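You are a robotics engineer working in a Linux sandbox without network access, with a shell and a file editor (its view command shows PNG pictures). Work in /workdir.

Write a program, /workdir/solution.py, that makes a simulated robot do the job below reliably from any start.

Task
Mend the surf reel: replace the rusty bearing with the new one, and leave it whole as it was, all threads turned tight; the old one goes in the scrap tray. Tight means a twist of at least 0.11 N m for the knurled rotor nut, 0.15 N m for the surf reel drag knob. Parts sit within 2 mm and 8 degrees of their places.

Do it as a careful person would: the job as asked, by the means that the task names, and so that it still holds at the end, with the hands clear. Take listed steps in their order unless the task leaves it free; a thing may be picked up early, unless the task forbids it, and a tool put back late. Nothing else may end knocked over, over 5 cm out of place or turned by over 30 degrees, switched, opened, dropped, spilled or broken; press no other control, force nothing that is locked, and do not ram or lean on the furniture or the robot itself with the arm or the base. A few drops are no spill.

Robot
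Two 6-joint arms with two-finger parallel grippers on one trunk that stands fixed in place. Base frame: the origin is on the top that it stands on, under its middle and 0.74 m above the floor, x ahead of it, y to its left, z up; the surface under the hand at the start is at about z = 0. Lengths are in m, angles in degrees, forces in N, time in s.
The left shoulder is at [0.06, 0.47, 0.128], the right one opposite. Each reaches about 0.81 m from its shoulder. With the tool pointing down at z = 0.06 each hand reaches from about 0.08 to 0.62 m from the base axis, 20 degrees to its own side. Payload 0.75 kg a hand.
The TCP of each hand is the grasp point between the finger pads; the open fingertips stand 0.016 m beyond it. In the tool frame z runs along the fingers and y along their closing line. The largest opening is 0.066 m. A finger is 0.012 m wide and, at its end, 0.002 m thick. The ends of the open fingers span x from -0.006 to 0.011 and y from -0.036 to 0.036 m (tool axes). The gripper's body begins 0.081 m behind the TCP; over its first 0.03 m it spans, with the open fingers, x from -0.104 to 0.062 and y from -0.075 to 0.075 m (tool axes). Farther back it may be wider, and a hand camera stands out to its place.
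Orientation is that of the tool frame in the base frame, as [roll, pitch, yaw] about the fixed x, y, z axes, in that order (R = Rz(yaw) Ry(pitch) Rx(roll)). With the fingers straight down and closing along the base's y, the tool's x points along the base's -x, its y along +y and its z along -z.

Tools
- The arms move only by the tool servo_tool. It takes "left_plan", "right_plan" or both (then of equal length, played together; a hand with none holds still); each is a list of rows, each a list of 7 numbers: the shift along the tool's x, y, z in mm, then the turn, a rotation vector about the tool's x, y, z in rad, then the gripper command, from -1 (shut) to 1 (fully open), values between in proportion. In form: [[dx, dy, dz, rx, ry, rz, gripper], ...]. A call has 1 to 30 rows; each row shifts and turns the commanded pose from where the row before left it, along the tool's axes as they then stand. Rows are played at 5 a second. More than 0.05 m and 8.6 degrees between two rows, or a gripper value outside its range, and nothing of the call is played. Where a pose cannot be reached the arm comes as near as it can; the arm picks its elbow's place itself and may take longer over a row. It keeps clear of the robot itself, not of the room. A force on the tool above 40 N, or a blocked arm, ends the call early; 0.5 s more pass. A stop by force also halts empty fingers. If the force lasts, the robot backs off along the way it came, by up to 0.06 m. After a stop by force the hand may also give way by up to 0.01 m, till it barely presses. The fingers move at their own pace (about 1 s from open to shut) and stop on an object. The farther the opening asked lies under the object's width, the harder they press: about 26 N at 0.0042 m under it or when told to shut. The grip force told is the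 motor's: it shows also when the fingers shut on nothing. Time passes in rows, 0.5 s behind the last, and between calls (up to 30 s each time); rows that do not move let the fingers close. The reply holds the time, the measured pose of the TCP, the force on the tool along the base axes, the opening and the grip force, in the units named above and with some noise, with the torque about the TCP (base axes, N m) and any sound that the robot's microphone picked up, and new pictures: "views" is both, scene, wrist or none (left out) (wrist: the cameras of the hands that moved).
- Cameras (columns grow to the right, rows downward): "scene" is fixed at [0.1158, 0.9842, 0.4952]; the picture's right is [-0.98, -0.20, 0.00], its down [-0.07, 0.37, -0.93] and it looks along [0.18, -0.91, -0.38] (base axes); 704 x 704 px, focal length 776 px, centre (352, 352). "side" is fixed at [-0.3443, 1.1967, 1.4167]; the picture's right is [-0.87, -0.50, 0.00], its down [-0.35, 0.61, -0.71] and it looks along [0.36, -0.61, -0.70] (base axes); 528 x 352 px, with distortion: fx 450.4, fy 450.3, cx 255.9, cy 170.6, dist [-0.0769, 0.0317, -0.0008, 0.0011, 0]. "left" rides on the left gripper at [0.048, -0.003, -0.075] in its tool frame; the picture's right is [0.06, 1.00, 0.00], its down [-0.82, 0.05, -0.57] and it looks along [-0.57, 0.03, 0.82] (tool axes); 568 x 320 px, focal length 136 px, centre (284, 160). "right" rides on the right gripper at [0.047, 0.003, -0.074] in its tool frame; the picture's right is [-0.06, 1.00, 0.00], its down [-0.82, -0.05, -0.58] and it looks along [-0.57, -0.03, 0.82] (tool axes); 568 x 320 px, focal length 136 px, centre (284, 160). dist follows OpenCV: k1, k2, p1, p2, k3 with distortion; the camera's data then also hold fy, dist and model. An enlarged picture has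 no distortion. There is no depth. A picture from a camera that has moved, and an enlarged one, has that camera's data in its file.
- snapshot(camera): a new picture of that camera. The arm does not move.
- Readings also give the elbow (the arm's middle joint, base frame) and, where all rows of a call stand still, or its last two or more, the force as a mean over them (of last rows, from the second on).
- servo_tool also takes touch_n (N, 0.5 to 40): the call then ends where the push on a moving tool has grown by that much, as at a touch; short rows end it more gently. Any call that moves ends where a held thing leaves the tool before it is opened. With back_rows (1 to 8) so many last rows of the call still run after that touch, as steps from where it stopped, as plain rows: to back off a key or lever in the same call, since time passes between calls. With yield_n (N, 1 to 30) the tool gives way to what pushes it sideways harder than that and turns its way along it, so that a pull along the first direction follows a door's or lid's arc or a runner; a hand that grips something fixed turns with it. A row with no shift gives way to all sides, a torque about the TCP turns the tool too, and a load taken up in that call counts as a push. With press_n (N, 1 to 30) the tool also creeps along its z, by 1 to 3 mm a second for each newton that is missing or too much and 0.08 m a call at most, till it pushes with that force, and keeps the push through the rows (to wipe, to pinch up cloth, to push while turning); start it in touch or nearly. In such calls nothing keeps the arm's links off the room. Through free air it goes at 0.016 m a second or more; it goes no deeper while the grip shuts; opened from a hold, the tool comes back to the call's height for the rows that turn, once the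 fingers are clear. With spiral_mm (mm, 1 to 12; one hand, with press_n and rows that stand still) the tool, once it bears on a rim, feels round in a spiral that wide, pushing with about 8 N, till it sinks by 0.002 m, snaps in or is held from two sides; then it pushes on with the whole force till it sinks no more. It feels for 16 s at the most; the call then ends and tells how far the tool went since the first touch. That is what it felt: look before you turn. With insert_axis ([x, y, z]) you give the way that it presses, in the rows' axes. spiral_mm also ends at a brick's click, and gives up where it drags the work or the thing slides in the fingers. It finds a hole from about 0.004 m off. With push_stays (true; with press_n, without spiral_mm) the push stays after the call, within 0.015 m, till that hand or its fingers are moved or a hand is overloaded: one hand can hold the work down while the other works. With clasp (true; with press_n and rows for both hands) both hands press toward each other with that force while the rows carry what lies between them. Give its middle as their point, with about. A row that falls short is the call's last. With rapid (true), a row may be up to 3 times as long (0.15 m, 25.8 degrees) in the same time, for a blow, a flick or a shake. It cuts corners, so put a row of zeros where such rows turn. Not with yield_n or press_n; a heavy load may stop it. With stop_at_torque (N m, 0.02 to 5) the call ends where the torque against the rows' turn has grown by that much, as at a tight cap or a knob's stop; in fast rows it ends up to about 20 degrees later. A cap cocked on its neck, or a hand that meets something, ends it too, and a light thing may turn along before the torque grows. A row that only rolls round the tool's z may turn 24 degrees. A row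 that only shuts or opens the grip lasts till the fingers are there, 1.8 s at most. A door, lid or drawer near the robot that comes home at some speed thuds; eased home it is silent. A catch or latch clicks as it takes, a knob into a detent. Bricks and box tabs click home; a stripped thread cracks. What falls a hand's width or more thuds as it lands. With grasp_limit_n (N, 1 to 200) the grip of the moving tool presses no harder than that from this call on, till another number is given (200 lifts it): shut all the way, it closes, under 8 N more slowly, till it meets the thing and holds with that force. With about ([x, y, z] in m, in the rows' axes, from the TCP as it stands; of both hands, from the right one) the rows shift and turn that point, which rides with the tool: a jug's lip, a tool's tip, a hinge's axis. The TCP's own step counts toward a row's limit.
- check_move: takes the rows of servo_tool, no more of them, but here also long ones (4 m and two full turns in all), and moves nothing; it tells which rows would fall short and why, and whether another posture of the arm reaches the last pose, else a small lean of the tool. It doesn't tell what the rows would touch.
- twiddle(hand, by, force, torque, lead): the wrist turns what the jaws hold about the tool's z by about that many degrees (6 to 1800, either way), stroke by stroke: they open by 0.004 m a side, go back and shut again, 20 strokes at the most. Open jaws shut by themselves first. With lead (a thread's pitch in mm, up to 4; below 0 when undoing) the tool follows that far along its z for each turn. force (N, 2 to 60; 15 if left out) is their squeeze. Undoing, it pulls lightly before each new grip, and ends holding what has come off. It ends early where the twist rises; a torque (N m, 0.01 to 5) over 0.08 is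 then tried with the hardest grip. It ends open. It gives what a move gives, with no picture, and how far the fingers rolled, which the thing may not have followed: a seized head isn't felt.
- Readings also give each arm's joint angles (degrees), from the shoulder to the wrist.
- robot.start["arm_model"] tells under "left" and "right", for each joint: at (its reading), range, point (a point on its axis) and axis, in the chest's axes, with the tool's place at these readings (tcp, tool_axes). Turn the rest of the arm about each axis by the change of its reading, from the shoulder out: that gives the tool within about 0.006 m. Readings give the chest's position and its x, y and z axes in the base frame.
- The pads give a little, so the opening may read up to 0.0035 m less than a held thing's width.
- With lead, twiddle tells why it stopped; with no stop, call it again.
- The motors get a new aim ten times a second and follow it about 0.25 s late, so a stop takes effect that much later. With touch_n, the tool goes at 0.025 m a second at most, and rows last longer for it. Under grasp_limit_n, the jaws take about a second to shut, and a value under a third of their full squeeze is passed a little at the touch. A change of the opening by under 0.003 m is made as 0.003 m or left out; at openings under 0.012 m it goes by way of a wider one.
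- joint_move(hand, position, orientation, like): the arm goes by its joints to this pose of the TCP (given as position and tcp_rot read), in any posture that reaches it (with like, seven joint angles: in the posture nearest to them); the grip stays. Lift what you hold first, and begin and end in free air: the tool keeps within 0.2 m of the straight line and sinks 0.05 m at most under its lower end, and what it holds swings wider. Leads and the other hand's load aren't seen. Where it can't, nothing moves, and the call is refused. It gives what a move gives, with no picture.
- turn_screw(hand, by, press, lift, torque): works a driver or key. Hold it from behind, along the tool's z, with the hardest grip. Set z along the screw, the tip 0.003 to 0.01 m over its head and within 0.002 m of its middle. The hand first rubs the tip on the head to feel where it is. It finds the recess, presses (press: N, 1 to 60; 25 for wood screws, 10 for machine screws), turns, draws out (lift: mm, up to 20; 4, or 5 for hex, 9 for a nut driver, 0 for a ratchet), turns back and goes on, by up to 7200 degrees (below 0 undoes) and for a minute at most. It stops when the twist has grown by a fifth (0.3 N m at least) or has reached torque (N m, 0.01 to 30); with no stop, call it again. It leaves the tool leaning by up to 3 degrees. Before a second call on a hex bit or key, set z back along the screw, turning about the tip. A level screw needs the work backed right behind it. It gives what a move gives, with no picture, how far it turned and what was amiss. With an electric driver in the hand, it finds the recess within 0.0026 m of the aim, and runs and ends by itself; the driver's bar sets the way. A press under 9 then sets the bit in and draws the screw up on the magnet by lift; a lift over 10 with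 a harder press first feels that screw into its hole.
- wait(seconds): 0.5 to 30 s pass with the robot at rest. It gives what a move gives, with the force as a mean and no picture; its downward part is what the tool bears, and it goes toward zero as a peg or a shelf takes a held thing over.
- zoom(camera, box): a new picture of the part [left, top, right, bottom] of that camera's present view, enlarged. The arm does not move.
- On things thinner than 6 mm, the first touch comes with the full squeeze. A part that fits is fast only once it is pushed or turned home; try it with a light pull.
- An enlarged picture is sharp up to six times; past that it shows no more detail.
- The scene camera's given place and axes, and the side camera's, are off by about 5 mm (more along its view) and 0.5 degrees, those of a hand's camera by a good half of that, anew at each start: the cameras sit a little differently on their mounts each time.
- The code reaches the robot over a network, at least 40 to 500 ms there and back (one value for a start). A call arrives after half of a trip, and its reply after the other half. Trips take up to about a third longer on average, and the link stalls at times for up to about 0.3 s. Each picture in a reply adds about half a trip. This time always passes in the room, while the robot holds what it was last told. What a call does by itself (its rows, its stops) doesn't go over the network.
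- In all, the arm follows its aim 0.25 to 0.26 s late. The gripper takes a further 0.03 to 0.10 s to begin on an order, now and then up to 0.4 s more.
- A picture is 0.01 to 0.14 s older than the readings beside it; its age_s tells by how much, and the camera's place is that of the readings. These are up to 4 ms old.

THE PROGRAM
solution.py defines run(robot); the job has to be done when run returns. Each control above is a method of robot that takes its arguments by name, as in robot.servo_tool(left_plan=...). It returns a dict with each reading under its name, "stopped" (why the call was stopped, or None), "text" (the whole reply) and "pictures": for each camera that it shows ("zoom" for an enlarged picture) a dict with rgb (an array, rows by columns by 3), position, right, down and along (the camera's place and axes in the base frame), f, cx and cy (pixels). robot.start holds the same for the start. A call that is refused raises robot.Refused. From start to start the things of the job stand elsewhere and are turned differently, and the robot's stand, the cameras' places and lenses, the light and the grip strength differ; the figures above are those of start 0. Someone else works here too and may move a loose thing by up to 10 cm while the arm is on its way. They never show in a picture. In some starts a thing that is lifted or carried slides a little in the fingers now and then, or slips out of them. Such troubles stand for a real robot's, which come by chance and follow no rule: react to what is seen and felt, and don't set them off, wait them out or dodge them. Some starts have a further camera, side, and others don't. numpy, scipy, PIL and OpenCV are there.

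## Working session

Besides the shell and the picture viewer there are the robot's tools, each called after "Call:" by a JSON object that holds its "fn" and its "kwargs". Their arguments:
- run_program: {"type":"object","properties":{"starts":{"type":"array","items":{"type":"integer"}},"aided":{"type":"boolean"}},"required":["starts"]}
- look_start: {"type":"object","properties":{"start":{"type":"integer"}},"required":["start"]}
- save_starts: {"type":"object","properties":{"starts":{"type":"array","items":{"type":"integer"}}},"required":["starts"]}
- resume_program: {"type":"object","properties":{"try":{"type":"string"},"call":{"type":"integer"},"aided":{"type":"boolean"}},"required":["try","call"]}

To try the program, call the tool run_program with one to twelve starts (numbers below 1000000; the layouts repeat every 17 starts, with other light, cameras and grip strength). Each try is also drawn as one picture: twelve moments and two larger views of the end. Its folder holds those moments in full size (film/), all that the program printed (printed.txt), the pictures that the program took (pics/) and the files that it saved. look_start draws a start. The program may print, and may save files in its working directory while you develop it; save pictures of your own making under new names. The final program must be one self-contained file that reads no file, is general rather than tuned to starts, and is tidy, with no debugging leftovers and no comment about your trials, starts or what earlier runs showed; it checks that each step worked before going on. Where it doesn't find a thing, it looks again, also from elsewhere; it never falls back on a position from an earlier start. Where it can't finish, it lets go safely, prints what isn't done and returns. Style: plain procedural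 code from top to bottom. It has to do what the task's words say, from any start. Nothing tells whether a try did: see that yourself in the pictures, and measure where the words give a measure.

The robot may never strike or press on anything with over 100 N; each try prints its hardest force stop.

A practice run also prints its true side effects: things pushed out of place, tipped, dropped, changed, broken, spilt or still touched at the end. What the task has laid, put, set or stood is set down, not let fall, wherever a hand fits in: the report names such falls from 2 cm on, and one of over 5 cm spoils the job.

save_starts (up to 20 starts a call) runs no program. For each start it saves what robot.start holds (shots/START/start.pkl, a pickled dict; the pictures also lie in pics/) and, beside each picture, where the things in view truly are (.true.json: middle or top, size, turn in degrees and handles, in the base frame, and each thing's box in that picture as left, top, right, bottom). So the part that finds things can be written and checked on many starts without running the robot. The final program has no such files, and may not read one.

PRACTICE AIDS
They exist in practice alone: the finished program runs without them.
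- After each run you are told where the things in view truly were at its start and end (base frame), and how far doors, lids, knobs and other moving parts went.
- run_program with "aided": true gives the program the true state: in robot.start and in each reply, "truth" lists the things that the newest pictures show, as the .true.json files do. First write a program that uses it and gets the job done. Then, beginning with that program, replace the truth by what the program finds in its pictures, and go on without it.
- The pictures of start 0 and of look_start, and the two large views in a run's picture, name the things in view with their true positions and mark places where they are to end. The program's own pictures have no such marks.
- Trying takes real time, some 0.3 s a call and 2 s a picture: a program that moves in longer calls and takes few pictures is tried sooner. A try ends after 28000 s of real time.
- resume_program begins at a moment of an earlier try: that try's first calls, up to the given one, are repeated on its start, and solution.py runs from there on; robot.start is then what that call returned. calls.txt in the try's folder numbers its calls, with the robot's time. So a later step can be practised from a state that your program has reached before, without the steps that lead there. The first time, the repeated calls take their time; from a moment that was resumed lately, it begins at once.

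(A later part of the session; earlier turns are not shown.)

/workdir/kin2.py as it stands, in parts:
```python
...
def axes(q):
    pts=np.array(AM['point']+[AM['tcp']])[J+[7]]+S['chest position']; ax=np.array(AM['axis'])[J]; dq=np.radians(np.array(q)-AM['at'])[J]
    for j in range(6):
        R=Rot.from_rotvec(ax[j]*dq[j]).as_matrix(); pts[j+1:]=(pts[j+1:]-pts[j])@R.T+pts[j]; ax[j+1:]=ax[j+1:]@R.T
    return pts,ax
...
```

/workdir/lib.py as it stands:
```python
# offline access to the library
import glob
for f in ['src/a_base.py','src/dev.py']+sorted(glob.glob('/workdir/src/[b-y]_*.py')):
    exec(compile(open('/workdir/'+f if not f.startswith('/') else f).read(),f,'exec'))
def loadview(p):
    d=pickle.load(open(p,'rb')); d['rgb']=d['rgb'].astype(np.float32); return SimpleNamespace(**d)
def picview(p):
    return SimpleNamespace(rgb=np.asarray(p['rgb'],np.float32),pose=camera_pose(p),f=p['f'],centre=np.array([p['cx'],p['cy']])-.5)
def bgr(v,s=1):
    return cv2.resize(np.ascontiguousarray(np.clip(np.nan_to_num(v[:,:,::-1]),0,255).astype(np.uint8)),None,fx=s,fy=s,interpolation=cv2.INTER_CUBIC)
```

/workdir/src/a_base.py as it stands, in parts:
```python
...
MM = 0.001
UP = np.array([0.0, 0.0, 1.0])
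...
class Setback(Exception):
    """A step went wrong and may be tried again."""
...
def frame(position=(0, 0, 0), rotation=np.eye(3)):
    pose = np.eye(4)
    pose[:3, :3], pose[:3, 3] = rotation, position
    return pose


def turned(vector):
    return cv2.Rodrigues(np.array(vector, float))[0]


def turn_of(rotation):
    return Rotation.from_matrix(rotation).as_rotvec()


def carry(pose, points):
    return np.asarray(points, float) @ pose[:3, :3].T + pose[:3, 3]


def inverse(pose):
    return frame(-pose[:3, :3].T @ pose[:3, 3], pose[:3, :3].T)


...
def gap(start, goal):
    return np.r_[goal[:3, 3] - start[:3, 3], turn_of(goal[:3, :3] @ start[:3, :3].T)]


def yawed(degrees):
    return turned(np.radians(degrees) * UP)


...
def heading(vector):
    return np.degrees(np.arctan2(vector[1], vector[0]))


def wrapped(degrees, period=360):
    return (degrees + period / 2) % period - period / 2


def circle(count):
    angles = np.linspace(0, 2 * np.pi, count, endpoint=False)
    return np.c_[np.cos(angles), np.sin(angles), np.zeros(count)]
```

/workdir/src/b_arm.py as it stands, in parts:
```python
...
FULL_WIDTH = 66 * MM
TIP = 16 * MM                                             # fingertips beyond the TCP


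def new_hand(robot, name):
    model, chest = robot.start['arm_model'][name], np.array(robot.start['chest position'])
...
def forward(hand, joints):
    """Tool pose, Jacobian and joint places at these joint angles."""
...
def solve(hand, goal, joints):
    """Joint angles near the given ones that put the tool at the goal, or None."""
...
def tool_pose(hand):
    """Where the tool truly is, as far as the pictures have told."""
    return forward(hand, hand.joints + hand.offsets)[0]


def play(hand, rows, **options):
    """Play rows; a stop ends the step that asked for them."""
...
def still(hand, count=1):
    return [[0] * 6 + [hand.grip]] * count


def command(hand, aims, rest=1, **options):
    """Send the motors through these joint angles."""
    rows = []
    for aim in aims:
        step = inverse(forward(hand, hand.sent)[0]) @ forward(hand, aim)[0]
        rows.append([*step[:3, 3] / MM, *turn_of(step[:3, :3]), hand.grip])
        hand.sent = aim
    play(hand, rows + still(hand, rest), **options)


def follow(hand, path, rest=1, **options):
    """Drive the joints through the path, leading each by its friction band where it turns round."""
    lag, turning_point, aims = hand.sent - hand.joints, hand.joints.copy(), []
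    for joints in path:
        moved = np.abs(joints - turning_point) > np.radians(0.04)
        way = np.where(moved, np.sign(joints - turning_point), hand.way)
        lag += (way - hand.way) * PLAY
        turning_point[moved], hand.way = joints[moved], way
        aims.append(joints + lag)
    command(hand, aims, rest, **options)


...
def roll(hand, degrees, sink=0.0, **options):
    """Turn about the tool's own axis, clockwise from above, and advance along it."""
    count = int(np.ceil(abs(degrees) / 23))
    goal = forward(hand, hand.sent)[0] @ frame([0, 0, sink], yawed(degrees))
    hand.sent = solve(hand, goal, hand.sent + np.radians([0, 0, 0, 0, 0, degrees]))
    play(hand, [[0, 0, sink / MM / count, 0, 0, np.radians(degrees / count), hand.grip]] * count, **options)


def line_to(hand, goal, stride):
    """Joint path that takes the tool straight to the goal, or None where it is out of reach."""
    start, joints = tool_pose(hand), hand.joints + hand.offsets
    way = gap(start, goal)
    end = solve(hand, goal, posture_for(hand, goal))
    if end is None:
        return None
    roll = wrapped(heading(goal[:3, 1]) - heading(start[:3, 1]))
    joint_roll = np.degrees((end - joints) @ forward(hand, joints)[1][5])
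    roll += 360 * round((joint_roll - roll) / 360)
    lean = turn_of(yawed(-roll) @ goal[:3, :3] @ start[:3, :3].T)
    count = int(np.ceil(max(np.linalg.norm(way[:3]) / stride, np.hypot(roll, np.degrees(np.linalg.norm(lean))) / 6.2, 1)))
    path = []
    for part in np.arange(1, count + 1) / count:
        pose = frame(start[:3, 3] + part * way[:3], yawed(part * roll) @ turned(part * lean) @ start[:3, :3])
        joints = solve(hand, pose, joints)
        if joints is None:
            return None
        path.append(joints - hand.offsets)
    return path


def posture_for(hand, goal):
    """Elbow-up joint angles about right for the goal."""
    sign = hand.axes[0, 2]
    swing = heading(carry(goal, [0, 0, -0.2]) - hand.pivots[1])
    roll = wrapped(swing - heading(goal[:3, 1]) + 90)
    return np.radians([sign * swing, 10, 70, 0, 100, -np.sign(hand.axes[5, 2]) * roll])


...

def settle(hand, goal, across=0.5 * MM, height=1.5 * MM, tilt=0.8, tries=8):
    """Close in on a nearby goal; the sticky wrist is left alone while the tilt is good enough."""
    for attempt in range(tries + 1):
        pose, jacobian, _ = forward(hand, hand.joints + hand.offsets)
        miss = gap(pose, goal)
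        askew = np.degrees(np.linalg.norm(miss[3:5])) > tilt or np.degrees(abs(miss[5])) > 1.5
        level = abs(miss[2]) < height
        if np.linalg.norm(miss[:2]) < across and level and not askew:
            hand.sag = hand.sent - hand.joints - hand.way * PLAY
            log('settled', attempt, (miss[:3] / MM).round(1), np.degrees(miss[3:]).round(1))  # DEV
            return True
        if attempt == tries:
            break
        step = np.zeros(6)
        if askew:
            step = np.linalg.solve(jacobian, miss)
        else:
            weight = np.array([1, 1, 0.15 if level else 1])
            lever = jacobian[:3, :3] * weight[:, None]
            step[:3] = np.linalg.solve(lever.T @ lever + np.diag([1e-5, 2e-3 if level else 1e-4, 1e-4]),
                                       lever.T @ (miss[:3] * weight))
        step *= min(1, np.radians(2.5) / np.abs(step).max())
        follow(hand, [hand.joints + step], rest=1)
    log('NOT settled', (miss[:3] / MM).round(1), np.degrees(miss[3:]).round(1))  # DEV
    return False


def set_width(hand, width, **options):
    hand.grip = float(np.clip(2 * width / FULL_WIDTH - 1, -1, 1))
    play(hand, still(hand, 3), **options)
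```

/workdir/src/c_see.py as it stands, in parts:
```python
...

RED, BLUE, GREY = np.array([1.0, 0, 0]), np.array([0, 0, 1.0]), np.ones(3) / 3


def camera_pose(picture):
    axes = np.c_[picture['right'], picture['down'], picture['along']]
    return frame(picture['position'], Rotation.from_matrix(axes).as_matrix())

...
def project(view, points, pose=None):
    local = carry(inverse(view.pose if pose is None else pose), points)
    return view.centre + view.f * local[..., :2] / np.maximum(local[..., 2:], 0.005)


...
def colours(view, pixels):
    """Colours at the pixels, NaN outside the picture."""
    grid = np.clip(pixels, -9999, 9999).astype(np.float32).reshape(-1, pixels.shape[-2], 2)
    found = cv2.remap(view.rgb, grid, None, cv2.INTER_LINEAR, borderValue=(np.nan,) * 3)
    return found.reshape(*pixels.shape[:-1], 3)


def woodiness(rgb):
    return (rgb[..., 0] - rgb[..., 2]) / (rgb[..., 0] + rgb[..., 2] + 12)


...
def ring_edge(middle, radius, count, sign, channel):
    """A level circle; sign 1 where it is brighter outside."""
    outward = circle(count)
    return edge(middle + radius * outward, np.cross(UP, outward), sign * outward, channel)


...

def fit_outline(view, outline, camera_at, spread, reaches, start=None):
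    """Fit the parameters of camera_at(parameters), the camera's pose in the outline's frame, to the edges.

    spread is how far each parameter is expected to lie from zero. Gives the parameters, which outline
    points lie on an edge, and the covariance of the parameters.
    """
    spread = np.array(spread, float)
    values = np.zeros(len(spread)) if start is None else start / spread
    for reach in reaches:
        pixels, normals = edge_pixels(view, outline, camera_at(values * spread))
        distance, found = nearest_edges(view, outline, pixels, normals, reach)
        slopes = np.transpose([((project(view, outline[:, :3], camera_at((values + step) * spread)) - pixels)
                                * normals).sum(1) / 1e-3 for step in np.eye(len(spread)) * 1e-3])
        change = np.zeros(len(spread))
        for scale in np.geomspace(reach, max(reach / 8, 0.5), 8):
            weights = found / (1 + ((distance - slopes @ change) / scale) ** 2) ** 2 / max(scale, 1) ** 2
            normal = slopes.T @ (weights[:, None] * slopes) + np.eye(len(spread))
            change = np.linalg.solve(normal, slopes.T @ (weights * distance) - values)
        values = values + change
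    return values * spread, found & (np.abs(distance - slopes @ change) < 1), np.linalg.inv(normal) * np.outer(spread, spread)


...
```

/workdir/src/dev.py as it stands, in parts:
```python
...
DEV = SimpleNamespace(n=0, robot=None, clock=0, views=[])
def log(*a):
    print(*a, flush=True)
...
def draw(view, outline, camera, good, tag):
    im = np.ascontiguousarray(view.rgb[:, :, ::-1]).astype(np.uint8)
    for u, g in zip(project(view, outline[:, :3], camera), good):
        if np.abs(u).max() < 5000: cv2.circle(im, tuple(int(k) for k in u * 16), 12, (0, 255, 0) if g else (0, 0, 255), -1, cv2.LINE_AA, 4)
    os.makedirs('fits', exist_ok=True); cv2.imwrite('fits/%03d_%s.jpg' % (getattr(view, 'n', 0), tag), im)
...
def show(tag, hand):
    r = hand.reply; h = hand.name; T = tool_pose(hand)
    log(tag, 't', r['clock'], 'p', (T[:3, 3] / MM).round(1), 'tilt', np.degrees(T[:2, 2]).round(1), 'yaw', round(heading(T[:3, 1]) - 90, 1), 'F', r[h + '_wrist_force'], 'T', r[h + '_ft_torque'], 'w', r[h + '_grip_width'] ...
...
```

View /workdir/v/a.png

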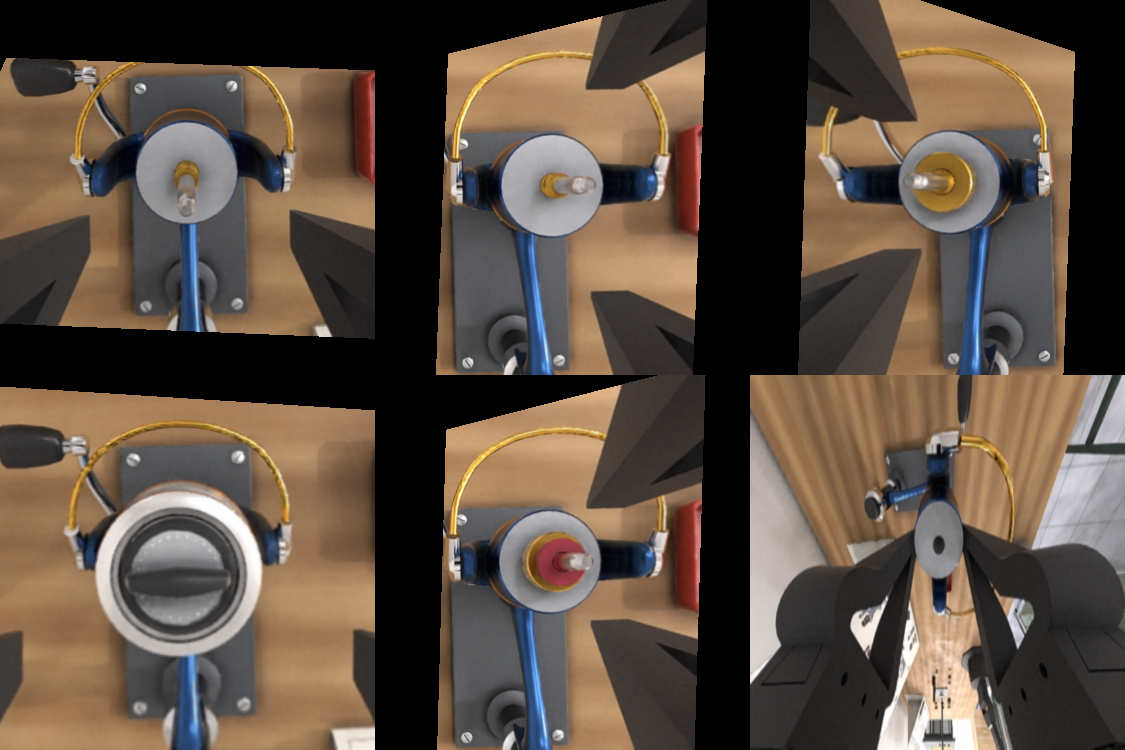

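```bash
cd /workdir && python3 - <<'EOF'
s=open('src/b_arm.py').read()
s=s.replace('''TIP = 16 * MM                                             # fingertips beyond the TCP
''','''TIP = 16 * MM                                             # fingertips beyond the TCP
WRIST = np.array([0, 0, -0.2])                            # in the tool's frame
REACH = 0.594                                             # of the wrist from the shoulder
''')
s=s.replace('''def follow(hand, path, rest=1, **options):
    """Drive the joints through the path, leading each by its friction band where it turns round."""
''','''def lead(hand, path):
    """Aims that take the joints through the path, each led by its friction band where it turns round."""
''').replace('''        aims.append(joints + lag)
    command(hand, aims, rest, **options)
''','''        aims.append(joints + lag)
    return aims
''')
s=s.replace('''def command(hand, aims, rest=1, **options):''','''def command(hand, aims, rest=1):''').replace("play(hand, rows + still(hand, rest), **options)","play(hand, rows + still(hand, rest))")
a=s.index('def line_to'); b=s.index('def posture_for')
s=s[:a]+'''def stretch(hand, pose):
    return np.linalg.norm(carry(pose, WRIST) - hand.pivots[1])


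def within_reach(hand, pose):
    """The pose, pointed away from the shoulder as far as the arm needs to get there."""
    axis = yawed(heading(pose[:3, 3] - hand.pivots[1])) @ [0, -1, 0]
    for lean in np.radians(np.arange(0, 45, 0.5)):
        leaned = frame(pose[:3, 3], turned(lean * axis) @ pose[:3, :3])
        if stretch(hand, leaned) <= REACH:
            break
    return leaned


def line_to(hand, goal, stride):
    """Joint path that takes the tool straight to the goal."""
    start, joints = tool_pose(hand), hand.joints + hand.offsets
    way = gap(start, goal)
    end = posture_for(hand, within_reach(hand, goal))
    if end is None:
        raise Setback('the %s hand cannot reach %s' % (hand.name, goal[:3, 3].round(3)))
    turn = wrapped(heading(goal[:3, 1]) - heading(start[:3, 1]))
    turn += 360 * round((np.degrees((end - joints) @ forward(hand, joints)[1][5]) - turn) / 360)
    lean = turn_of(yawed(-turn) @ goal[:3, :3] @ start[:3, :3].T)
    count = int(np.ceil(max(np.linalg.norm(way[:3]) / stride, np.hypot(turn, np.degrees(np.linalg.norm(lean))) / 6.2, 1)))
    while True:
        poses = [within_reach(hand, frame(start[:3, 3] + share * way[:3],
                                          yawed(share * turn) @ turned(share * lean) @ start[:3, :3]))
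                 for share in np.arange(count + 1) / count]
        if max(np.linalg.norm(gap(a, b)[3:]) for a, b in zip(poses, poses[1:])) < np.radians(6.3):
            break
        count += 1
    path = []
    for pose in poses[1:]:
        joints = solve(hand, pose, joints)
        if joints is None:
            raise Setback('the %s hand finds no way to %s' % (hand.name, goal[:3, 3].round(3)))
        path.append(joints - hand.offsets)
    return path


def posture_for(hand, goal):
    """The elbow-up joint angles for the goal, or None."""
    swing = heading(carry(goal, WRIST) - hand.pivots[1])
    turn = wrapped(swing - heading(goal[:3, 1]) + 90)
    return solve(hand, goal, np.radians([hand.axes[0, 2] * swing, 10, 70, 0, 100, -np.sign(hand.axes[5, 2]) * turn]))


def move(hand, goal, stride=0.035, rest=1):
    command(hand, lead(hand, line_to(hand, goal, stride)), rest)


'''+s[s.index('def settle'):]
s=s.replace("follow(hand, [hand.joints + step], rest=1)","command(hand, lead(hand, [hand.joints + step]))")
s=s.replace('''    for attempt in range(tries + 1):
        pose, jacobian, _ = forward(hand, hand.joints + hand.offsets)''','''    goal = within_reach(hand, goal)
    for attempt in range(tries + 1):
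        pose, jacobian, _ = forward(hand, hand.joints + hand.offsets)''')
s=s.replace('''def set_width(hand, width, **options):
    hand.grip = float(np.clip(2 * width / FULL_WIDTH - 1, -1, 1))
    play(hand, still(hand, 3), **options)''','''def set_width(hand, width):
    hand.grip = float(np.clip(2 * width / FULL_WIDTH - 1, -1, 1))
    play(hand, still(hand))''')
open('src/b_arm.py','w').write(s)

s=open('src/c_see.py').read()
s=s.replace("def fit_outline(view, outline, camera_at, spread, reaches, start=None):","def fit_outline(view, outline, camera_at, spread, reaches, start=None, slack=1.0):")
s=s.replace("found & (np.abs(distance - slopes @ change) < 1),","found & (np.abs(distance - slopes @ change) < slack),")
s=s.replace('''def woodiness(rgb):''','''def tinted(rgb, tint):
    logs = np.log(rgb + 8)
    shade = logs[..., ::2] - logs[..., 1:2]
    return ((shade > TINTS[tint][0]) & (shade < TINTS[tint][1])).all(-1)


def woodiness(rgb):''')
s=s.replace('''np.ones(3) / 3
''','''np.ones(3) / 3
GREEN = np.array([0, 1.0, 0])
TINTS = {   # least and most of log(red / green) and log(blue / green)
    'wood': ((0.12, -0.60), (0.46, -0.18)), 'grey': ((-0.2, -0.23), (0.23, 0.2)), 'blue': ((-9, 0.25), (-0.2, 9)),
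    'red': ((0.45, -0.2), (9, 9)), 'brass': ((-9, -9), (9, -0.62))}
''',1)
s=s.replace('''    grid = np.clip(pixels, -9999, 9999).astype(np.float32).reshape(-1, pixels.shape[-2], 2)
    found = cv2.remap(view.rgb, grid, None, cv2.INTER_LINEAR, borderValue=(np.nan,) * 3)
    return found.reshape(*pixels.shape[:-1], 3)''','''    flat = np.clip(pixels, -9999, 9999).astype(np.float32).reshape(-1, 2)
    grid = np.resize(flat, (len(flat) // 1024 + 1, 1024, 2))
    found = cv2.remap(view.rgb, grid, None, cv2.INTER_LINEAR, borderValue=(np.nan,) * 3)
    return found.reshape(-1, 3)[:len(flat)].reshape(*pixels.shape[:-1], 3)''')
open('src/c_see.py','w').write(s)
EOF
cat > src/e_parts.py <<'EOF'
# ---------------------------------------------------------------- the parts

SHAFT_TOP, PINION_TOP = 168 * MM, 137 * MM
BAIL_HEIGHT = 58 * MM    # over the rotor's foot


def new_part(name, tint, face, rings, tight=0.0, **sizes):
    """Sizes are in mm, heights from the part's foot.

    face: radius and height of a circle that has the tint. rings: round edges as radius, height, height of the
    foot of the wall under them, 1 or -1 as the channel is brighter outside or inside, and the channel.
    seat: the foot's height on the reel; loose: the same where it comes off its thread. hold: the fingertips'
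    height on the part; ahead: its axis before the TCP; width: what the opening reads when it is held.
    """
    sizes = {key: value * MM for key, value in {'pitch': 0, 'loose': 0, **sizes}.items()}
    return SimpleNamespace(name=name, tint=tint, face=np.array(face) * MM, tight=tight, place=None, yaw=None,
                           rings=[(*(np.array(ring[:3]) * MM), *ring[3:]) for ring in rings], **sizes)


def reel_parts():
    brass, ruby = 0.5 * RED - BLUE, 0.75 * RED - GREEN
    bearing = dict(seat=81, height=9, radius=12, width=22.6, opening=34, ahead=1.2)
    return SimpleNamespace(
        knob=new_part('drag knob', 'grey', (12, 7.7), [(16.34, 7.7, 7.7, -1, GREY)], tight=0.15, pitch=1, loose=164.4,
                      seat=160, height=18, radius=20, hold=11, width=6, opening=46, ahead=0.7),
        spool=new_part('spool', 'grey', (14, 41.8), [(19.9, 41.8, 41.8, 1, GREY), (28.93, 46, 46, -1, BLUE)],
                       seat=117.5, height=48, radius=30, hold=37.5, width=56, opening=66, ahead=2),
        washer=new_part('shim washer', 'red', (6.6, 3.9), [(9.6, 3.9, 0, -1, ruby), (3.6, 3.9, 0, 1, ruby)],
                        seat=137, height=4, radius=10, hold=-0.5, width=17.7, opening=30, ahead=3.2),
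        nut=new_part('rotor nut', 'brass', (8.8, 10), [(12.4, 9.2, 0.8, -1, brass)], tight=0.11, pitch=1.25, loose=132,
                     seat=124, height=10, radius=13, hold=3, width=23.7, opening=34, ahead=0.7),
        rotor=new_part('rotor', 'grey', (15, 41.4), [(22.7, 41.4, 41.4, -1, RED)],
                       seat=82, height=64, radius=56, hold=27, width=46.8, opening=55, ahead=2.5),
        old=new_part('rusty bearing', 'grey', (8.9, 8.7), [(10.4, 8.7, 8.7, 1, RED - BLUE), (7.4, 8.7, 8.7, -1, RED - BLUE)],
                     hold=0.7, **bearing),
        new=new_part('new bearing', 'blue', (9, 8.7), [(10.5, 8.7, 8.7, 1, RED - BLUE), (7.5, 8.7, 8.7, -1, RED - BLUE)],
                     hold=1.8, **bearing))


def ring_heights(ring, outward, eye):
    """A ring's edge shows at the foot of its wall where the wall faces the eye."""
    radius, top, foot, sign, _ = ring
    return np.where(sign * (eye @ outward.T - radius) < 0, foot, top)


def likeness(view, part, places):
    """How much the picture looks like the part standing at each of the places, from 0 to 1."""
    outward = circle(16)
    face = places[:, None] + part.face[0] * outward + part.face[1] * UP
    scores = tinted(colours(view, project(view, face)), part.tint).mean(1)
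    likely = scores > 0.3
    steps = []
    for ring in part.rings:
        radius, _, _, sign, channel = ring
        rim = places[likely, None] + ring_heights(ring, outward, view.pose[:3, 3] - places[likely])[..., None] * UP
        outer, inner = (colours(view, project(view, rim + (radius + side * 1.3 * MM) * outward)) @ channel for side in (1, -1))
        steps.append(np.tanh(np.nan_to_num(sign * (outer - inner)) / 25).mean(1))
    scores[likely] *= np.mean(steps, 0) if likely.any() else 0
    return scores * likely


def fit_part(view, part, place, depth, pivot=None):
    """The part's foot, its tilt about the pivot axis and the share of its rings that is seen there."""
    outward, outline = circle(48), []
    for ring in part.rings:
        outline.append(ring_edge(np.zeros(3), ring[0], 48, *ring[3:]))
        outline[-1][:, 2] = ring_heights(ring, outward, view.pose[:3, 3] - place)
    outline = np.vstack(outline)
    top = part.face[1] * UP
    pivot = np.zeros(3) if pivot is None else pivot

    def pose(step):
        return frame(place + top + step[:3], turned(step[3] * pivot)) @ frame(-top)

    scale = view.f * MM / carry(inverse(view.pose), place + top)[2]    # pixels in a mm
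    step, good, _ = fit_outline(view, outline, lambda s: inverse(pose(s)) @ view.pose, [3 * MM, 3 * MM, depth, 0.03],
                                np.maximum(scale * np.array([1.8, 1.2, 0.7, 0.5]), 3), slack=max(1, 0.25 * scale))
    draw(view, outline, inverse(pose(step)) @ view.pose, good, part.name.split()[-1])  # DEV
    return pose(step)[:3, 3], np.degrees(step[3]), good.mean()


def grid_round(middle, radius, step, heights=(0.0,)):
    ticks = np.arange(-round(radius / step), round(radius / step) + 1) * step
    places = np.stack(np.meshgrid(ticks, ticks, heights), -1).reshape(-1, 3)
    return middle + places[np.linalg.norm(places[:, :2], axis=1) <= radius + 1e-6]


def around(part, place, margin=0.0):
    """Points that a picture of the part has to show."""
    return place + part.face[1] * UP + (part.radius + margin) * circle(8)


def measure(view, part, places, depth=3 * MM, pivot=None, least=0.45):
    """Where among the places the part stands, and its tilt; None if it isn't there."""
    scores = likeness(view, part, places)
    if scores.max() < 0.45 * least:
        log('no', part.name, getattr(view, 'n', 0), scores.max().round(2))  # DEV
        return None
    place, tilt, share = fit_part(view, part, places[scores.argmax()], depth, pivot)
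    log('measure', part.name, getattr(view, 'n', 0), 'like %.2f share %.2f' % (scores.max(), share), (place / MM).round(1), round(tilt, 1))  # DEV
    return SimpleNamespace(place=place, tilt=tilt) if share >= least else None


def wing_heading(view, place):
    """The direction of the knob's wing, the darkest line across it."""
    angles = np.arange(0, 180, 1.0)
    lines = np.array([[along, across, 17] for along in np.linspace(-14, 14, 15) for across in (-1, 0, 1)]) * MM
    points = place + np.array([lines @ yawed(angle).T for angle in angles])
    shade = np.nanmean(np.log(colours(view, project(view, points)) @ GREY + 8), 1)
    return heading(np.maximum(shade.min() + 0.35 * np.ptp(shade) - shade, 0) @ circle(180)) / 2


def bail_heading(view, place):
    """The direction from the rotor's axis to the middle of its gold bail, or None."""
    outward = circle(180)
    points = place + BAIL_HEIGHT * UP + np.arange(40, 58, 0.6)[None, :, None] * MM * outward[:, None]
    gold = tinted(colours(view, project(view, points)), 'brass').sum(1) >= 2
    under = np.array([np.roll(gold, 38 - middle)[:77].sum() for middle in range(180)])
    log('bail', under.max(), gold.sum(), round(heading((under == under.max()) @ outward), 1))  # DEV
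    return heading((under == under.max()) @ outward) if under.max() > 45 else None


EOF
python3 - <<'EOF'
exec(open('/workdir/lib.py').read())
os.chdir('/workdir')
P=reel_parts(); st=pickle.load(open('runs/014_start1/s7.pkl','rb'))['stand']; o=st[:3,3]
def V(k,r='014'): return loadview('runs/%s_start1/views/%03d.pkl'%(r,k))
H=np.arange(-4,4.1,2)*MM
for k,p,c in [(2,P.knob,o+.16*UP),(3,P.knob,o+.16*UP),(4,P.knob,[.38,-.4,0]),(5,P.spool,o+.1175*UP),(6,P.spool,o+.1175*UP),(7,P.spool,[.3,-.4,0]),(8,P.washer,o+.137*UP),(9,P.washer,o+.137*UP),(10,P.washer,[.38,-.47,0]),(11,P.nut,o+.124*UP),(12,P.nut,[.38,-.53,0]),(13,P.rotor,o+.082*UP),(14,P.rotor,o+.082*UP),(16,P.rotor,o+.082*UP),(17,P.rotor,o+.082*UP),(19,P.rotor,[.28,-.52,0]),(21,P.old,o+.081*UP),(23,P.old,o+.081*UP),(25,P.old,o+.081*UP)]:
    v=V(k); m=measure(v,p,grid_round(np.array(c),.008,1*MM,H))
    if m and p is P.knob: print('   wing',wing_heading(v,m.place))
for k in (2,8,11,13,15): bail_heading(V(k),o+.082*UP)
for k in (104,105,106,107): measure(V(k,'026'),P.new,grid_round(np.array([.483,-.168,0]),.02,1*MM,H))
measure(V(103,'026'),P.old,grid_round(np.array([.208,-.339,0]),.02,1*MM,H))
print(o/MM)
EOF
```

```text
measure drag knob 2 like 0.85 share 0.79 [ 291.3 -184.1  157.1] 0.0
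   wing -87.57707002751165
measure drag knob 3 like 0.89 share 0.67 [ 291.7 -180.9  160.5] 0.0
   wing 89.05379874675661
measure drag knob 4 like 0.88 share 0.65 [ 380.6 -400.    -3.3] 0.0
   wing 2.4825117031836057
measure spool 5 like 0.99 share 0.94 [ 293.7 -180.7  117.6] 0.0
measure spool 6 like 0.94 share 0.91 [ 293.2 -181.6  118.2] 0.0
measure spool 7 like 0.76 share 0.72 [ 297.9 -399.    -1.1] 0.0
measure shim washer 8 like 0.50 share 0.24 [ 292.1 -179.8  141. ] 0.0
measure shim washer 9 like 0.36 share 0.16 [ 291.5 -185.6  139.5] 0.0
measure shim washer 10 like 0.99 share 0.70 [ 377.3 -469.    -1.5] 0.0
measure rotor nut 11 like 0.73 share 0.33 [ 290.  -184.9  121.6] 0.0
measure rotor nut 12 like 0.90 share 0.81 [ 379.2 -530.8    2. ] 0.0
measure rotor 13 like 1.00 share 0.96 [ 291.3 -181.7   81.9] 0.0
measure rotor 14 like 1.00 share 1.00 [ 291.2 -181.6   81.7] 0.0
measure rotor 16 like 1.00 share 0.96 [ 291.4 -181.6   82.4] 0.0
measure rotor 17 like 0.72 share 0.88 [ 292.6 -181.    83.5] 0.0
measure rotor 19 like 0.74 share 0.75 [ 281.5 -522.2   -0.5] 0.0
measure rusty bearing 21 like 0.53 share 0.66 [ 290.6 -180.8   81.7] 0.0
measure rusty bearing 23 like 0.52 share 0.68 [ 290.9 -181.4   81.9] 0.0
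measure rusty bearing 25 like 0.54 share 0.62 [ 291.1 -181.6   82. ] 0.0
bail 70 70 -177.0
bail 56 56 -178.0
bail 48 48 -179.0
bail 50 50 -178.0
bail 61 61 -178.0
measure new bearing 104 like 1.00 share 0.91 [ 483.5 -168.3   -1.4] 0.0
measure new bearing 105 like 1.00 share 0.92 [ 483.6 -167.2   -1. ] 0.0
measure new bearing 106 like 1.00 share 0.95 [ 482.4 -167.4    0.5] 0.0
measure new bearing 107 like 1.00 share 0.96 [ 482.2 -167.7    0.9] 0.0
measure rusty bearing 103 like 0.97 share 0.91 [ 208.7 -339.4   -0.8] 0.0
[ 292.3076 -181.387     0.    ]
```

```bash
cd /workdir && ls . src && cat mk.sh && cat src/a_base.py src/b_arm.py
```

```text
.:
__pycache__
ba1.py
ba2.py
fing1.py
fing2.py
fits
geo.py
kin1.py
kin2.py
layouts.pkl
lib.py
lib0.py
mk.sh
mont.py
pics
runs
shots
solution.py
src
start0
t.py
ts4.pkl
v
x1.py
x2.py
x3.py
x4.py
x5.py
x6.py
xh.py

src:
a_base.py
b_arm.py
c_see.py
d_stand.py
dev.py
e_parts.py
#!/bin/bash
# usage: mk.sh main.py
cd /workdir; cat src/a_base.py src/dev.py src/[b-y]_*.py $1 > solution.py; python3 -m py_compile solution.py
"""Replace the rusty bearing of the surf reel and put the reel together again."""
import itertools
from types import SimpleNamespace

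import cv2
import numpy as np
from scipy.spatial.transform import Rotation

MM = 0.001
UP = np.array([0.0, 0.0, 1.0])


class GiveUp(Exception):
    """The job cannot be finished."""


class Setback(Exception):
    """A step went wrong and may be tried again."""


# ---------------------------------------------------------------- geometry

def frame(position=(0, 0, 0), rotation=np.eye(3)):
    pose = np.eye(4)
    pose[:3, :3], pose[:3, 3] = rotation, position
    return pose


def turned(vector):
    return cv2.Rodrigues(np.array(vector, float))[0]


def turn_of(rotation):
    return Rotation.from_matrix(rotation).as_rotvec()


def carry(pose, points):
    return np.asarray(points, float) @ pose[:3, :3].T + pose[:3, 3]


def inverse(pose):
    return frame(-pose[:3, :3].T @ pose[:3, 3], pose[:3, :3].T)


def shifted(pose, shift):
    return frame(pose[:3, 3] + shift, pose[:3, :3])


def nudged(pose, step):
    """The pose shifted by step[:3] and turned about its own origin by step[3:]."""
    return frame(pose[:3, 3] + step[:3], turned(step[3:]) @ pose[:3, :3])


def gap(start, goal):
    return np.r_[goal[:3, 3] - start[:3, 3], turn_of(goal[:3, :3] @ start[:3, :3].T)]


def yawed(degrees):
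    return turned(np.radians(degrees) * UP)


def downward(yaw):
    """Fingers straight down, the hand's camera looking along the heading yaw."""
    return yawed(yaw) @ np.diag([-1.0, 1.0, -1.0])


def heading(vector):
    return np.degrees(np.arctan2(vector[1], vector[0]))


def wrapped(degrees, period=360):
    return (degrees + period / 2) % period - period / 2


def circle(count):
    angles = np.linspace(0, 2 * np.pi, count, endpoint=False)
    return np.c_[np.cos(angles), np.sin(angles), np.zeros(count)]


# ---------------------------------------------------------------- arms

JOINTS = [0, 1, 3, 4, 5, 6]
PLAY = np.radians([0.10, 0.70, 0.32, 0.15, 0.22, 0.12])   # half the friction band of each joint
FULL_WIDTH = 66 * MM
TIP = 16 * MM                                             # fingertips beyond the TCP
WRIST = np.array([0, 0, -0.2])                            # in the tool's frame
REACH = 0.594                                             # of the wrist from the shoulder


def new_hand(robot, name):
    model, chest = robot.start['arm_model'][name], np.array(robot.start['chest position'])
    axes = np.array(model['axis'])[JOINTS]
    hand = SimpleNamespace(
        robot=robot, name=name, grip=1.0, offsets=np.zeros(6), way=np.zeros(6), sag=np.zeros(6), located=False,
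        zero=np.radians(model['at'])[JOINTS], limits=np.radians(model['range'])[JOINTS],
        pivots=np.array(model['point'])[JOINTS] + chest, axes=axes / np.linalg.norm(axes, axis=1)[:, None],
        tool=frame(model['tcp'] + chest, Rotation.from_matrix(np.transpose(model['tool_axes'])).as_matrix()))
    note(hand, robot.start)
    hand.sent = hand.joints.copy()
    hand.first_picture = robot.start['pictures'][name]
    hand.told_mount = inverse(forward(hand, hand.joints)[0]) @ camera_pose(hand.first_picture)
    hand.mount = hand.told_mount
    return hand


def forward(hand, joints):
    """Tool pose, Jacobian and joint places at these joint angles."""
    pose, pivots, axes = np.eye(4), np.zeros((6, 3)), np.zeros((6, 3))
    for j in range(6):
        pivots[j], axes[j] = carry(pose, hand.pivots[j]), pose[:3, :3] @ hand.axes[j]
        turn = turned(hand.axes[j] * (joints[j] - hand.zero[j]))
        pose = pose @ frame(hand.pivots[j] - turn @ hand.pivots[j], turn)
    pose = pose @ hand.tool
    return pose, np.r_[np.cross(axes, pose[:3, 3] - pivots).T, axes.T], pivots


def solve(hand, goal, joints):
    """Joint angles near the given ones that put the tool at the goal, or None."""
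    for _ in range(30):
        pose, jacobian, _ = forward(hand, joints)
        miss = gap(pose, goal)
        if np.abs(miss).max() < 1e-5:
            return joints
        step = np.linalg.solve(jacobian.T @ jacobian + 1e-7 * np.eye(6), jacobian.T @ miss)
        joints = joints + step * min(1, 0.4 / np.abs(step).max())
    return None


def note(hand, reply):
    """Take over the readings of a reply."""
    read = frame(reply[hand.name + '_position'],
                 Rotation.from_euler('xyz', reply[hand.name + '_tcp_rot'], degrees=True).as_matrix())
    coarse = np.radians(reply[hand.name + '_joint angles'])[JOINTS]
    fine = solve(hand, read, coarse)
    hand.joints = fine if fine is not None and np.abs(fine - coarse).max() < 0.01 else coarse
    hand.width = reply[hand.name + '_grip_width']
    hand.reply = reply


def tool_pose(hand):
    """Where the tool truly is, as far as the pictures have told."""
    return forward(hand, hand.joints + hand.offsets)[0]


def play(hand, rows, **options):
    """Play rows; a stop ends the step that asked for them."""
    for first in range(0, len(rows), 30):
        plan = [[float(v) for v in row] for row in rows[first:first + 30]]
        note(hand, hand.robot.servo_tool(**{hand.name + '_plan': plan}, **options))
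        if hand.reply['stopped'] or 'short by' in hand.reply['text']:
            show('STOPPED', hand)  # DEV
            hand.sent, hand.way = hand.joints.copy(), np.zeros(6)
            raise Setback(hand.reply['stopped'] or 'the arm fell short')


def still(hand, count=1):
    return [[0] * 6 + [hand.grip]] * count


def command(hand, aims, rest=1):
    """Send the motors through these joint angles."""
    rows = []
    for aim in aims:
        step = inverse(forward(hand, hand.sent)[0]) @ forward(hand, aim)[0]
        rows.append([*step[:3, 3] / MM, *turn_of(step[:3, :3]), hand.grip])
        hand.sent = aim
    play(hand, rows + still(hand, rest))


def lead(hand, path):
    """Aims that take the joints through the path, each led by its friction band where it turns round."""
    lag, turning_point, aims = hand.sent - hand.joints, hand.joints.copy(), []
    for joints in path:
        moved = np.abs(joints - turning_point) > np.radians(0.04)
        way = np.where(moved, np.sign(joints - turning_point), hand.way)
        lag += (way - hand.way) * PLAY
        turning_point[moved], hand.way = joints[moved], way
        aims.append(joints + lag)
    return aims


def relax(hand):
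    """Stop pushing on whatever the tool touches."""
    hand.way = np.zeros(6)
    command(hand, [hand.joints + hand.sag])


def roll(hand, degrees, sink=0.0, **options):
    """Turn about the tool's own axis, clockwise from above, and advance along it."""
    count = int(np.ceil(abs(degrees) / 23))
    goal = forward(hand, hand.sent)[0] @ frame([0, 0, sink], yawed(degrees))
    hand.sent = solve(hand, goal, hand.sent + np.radians([0, 0, 0, 0, 0, degrees]))
    play(hand, [[0, 0, sink / MM / count, 0, 0, np.radians(degrees / count), hand.grip]] * count, **options)


def stretch(hand, pose):
    return np.linalg.norm(carry(pose, WRIST) - hand.pivots[1])


def within_reach(hand, pose):
    """The pose, pointed away from the shoulder as far as the arm needs to get there."""
    axis = yawed(heading(pose[:3, 3] - hand.pivots[1])) @ [0, -1, 0]
    for lean in np.radians(np.arange(0, 45, 0.5)):
        leaned = frame(pose[:3, 3], turned(lean * axis) @ pose[:3, :3])
        if stretch(hand, leaned) <= REACH:
            break
    return leaned


def line_to(hand, goal, stride):
    """Joint path that takes the tool straight to the goal."""
    start, joints = tool_pose(hand), hand.joints + hand.offsets
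    way = gap(start, goal)
    end = posture_for(hand, within_reach(hand, goal))
    if end is None:
        raise Setback('the %s hand cannot reach %s' % (hand.name, goal[:3, 3].round(3)))
    turn = wrapped(heading(goal[:3, 1]) - heading(start[:3, 1]))
    turn += 360 * round((np.degrees((end - joints) @ forward(hand, joints)[1][5]) - turn) / 360)
    lean = turn_of(yawed(-turn) @ goal[:3, :3] @ start[:3, :3].T)
    count = int(np.ceil(max(np.linalg.norm(way[:3]) / stride, np.hypot(turn, np.degrees(np.linalg.norm(lean))) / 6.2, 1)))
    while True:
        poses = [within_reach(hand, frame(start[:3, 3] + share * way[:3],
                                          yawed(share * turn) @ turned(share * lean) @ start[:3, :3]))
                 for share in np.arange(count + 1) / count]
        if max(np.linalg.norm(gap(a, b)[3:]) for a, b in zip(poses, poses[1:])) < np.radians(6.3):
            break
        count += 1
    path = []
    for pose in poses[1:]:
        joints = solve(hand, pose, joints)
        if joints is None:
            raise Setback('the %s hand finds no way to %s' % (hand.name, goal[:3, 3].round(3)))
        path.append(joints - hand.offsets)
    return path


def posture_for(hand, goal):
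    """The elbow-up joint angles for the goal, or None."""
    swing = heading(carry(goal, WRIST) - hand.pivots[1])
    turn = wrapped(swing - heading(goal[:3, 1]) + 90)
    return solve(hand, goal, np.radians([hand.axes[0, 2] * swing, 10, 70, 0, 100, -np.sign(hand.axes[5, 2]) * turn]))


def move(hand, goal, stride=0.035, rest=1):
    command(hand, lead(hand, line_to(hand, goal, stride)), rest)


def settle(hand, goal, across=0.5 * MM, height=1.5 * MM, tilt=0.8, tries=8):
    """Close in on a nearby goal; the sticky wrist is left alone while the tilt is good enough."""
    goal = within_reach(hand, goal)
    for attempt in range(tries + 1):
        pose, jacobian, _ = forward(hand, hand.joints + hand.offsets)
        miss = gap(pose, goal)
        askew = np.degrees(np.linalg.norm(miss[3:5])) > tilt or np.degrees(abs(miss[5])) > 1.5
        level = abs(miss[2]) < height
        if np.linalg.norm(miss[:2]) < across and level and not askew:
            hand.sag = hand.sent - hand.joints - hand.way * PLAY
            log('settled', attempt, (miss[:3] / MM).round(1), np.degrees(miss[3:]).round(1))  # DEV
            return True
        if attempt == tries:
            break
        step = np.zeros(6)
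        if askew:
            step = np.linalg.solve(jacobian, miss)
        else:
            weight = np.array([1, 1, 0.15 if level else 1])
            lever = jacobian[:3, :3] * weight[:, None]
            step[:3] = np.linalg.solve(lever.T @ lever + np.diag([1e-5, 2e-3 if level else 1e-4, 1e-4]),
                                       lever.T @ (miss[:3] * weight))
        step *= min(1, np.radians(2.5) / np.abs(step).max())
        command(hand, lead(hand, [hand.joints + step]))
    log('NOT settled', (miss[:3] / MM).round(1), np.degrees(miss[3:]).round(1))  # DEV
    return False


def set_width(hand, width):
    hand.grip = float(np.clip(2 * width / FULL_WIDTH - 1, -1, 1))
    play(hand, still(hand))
```

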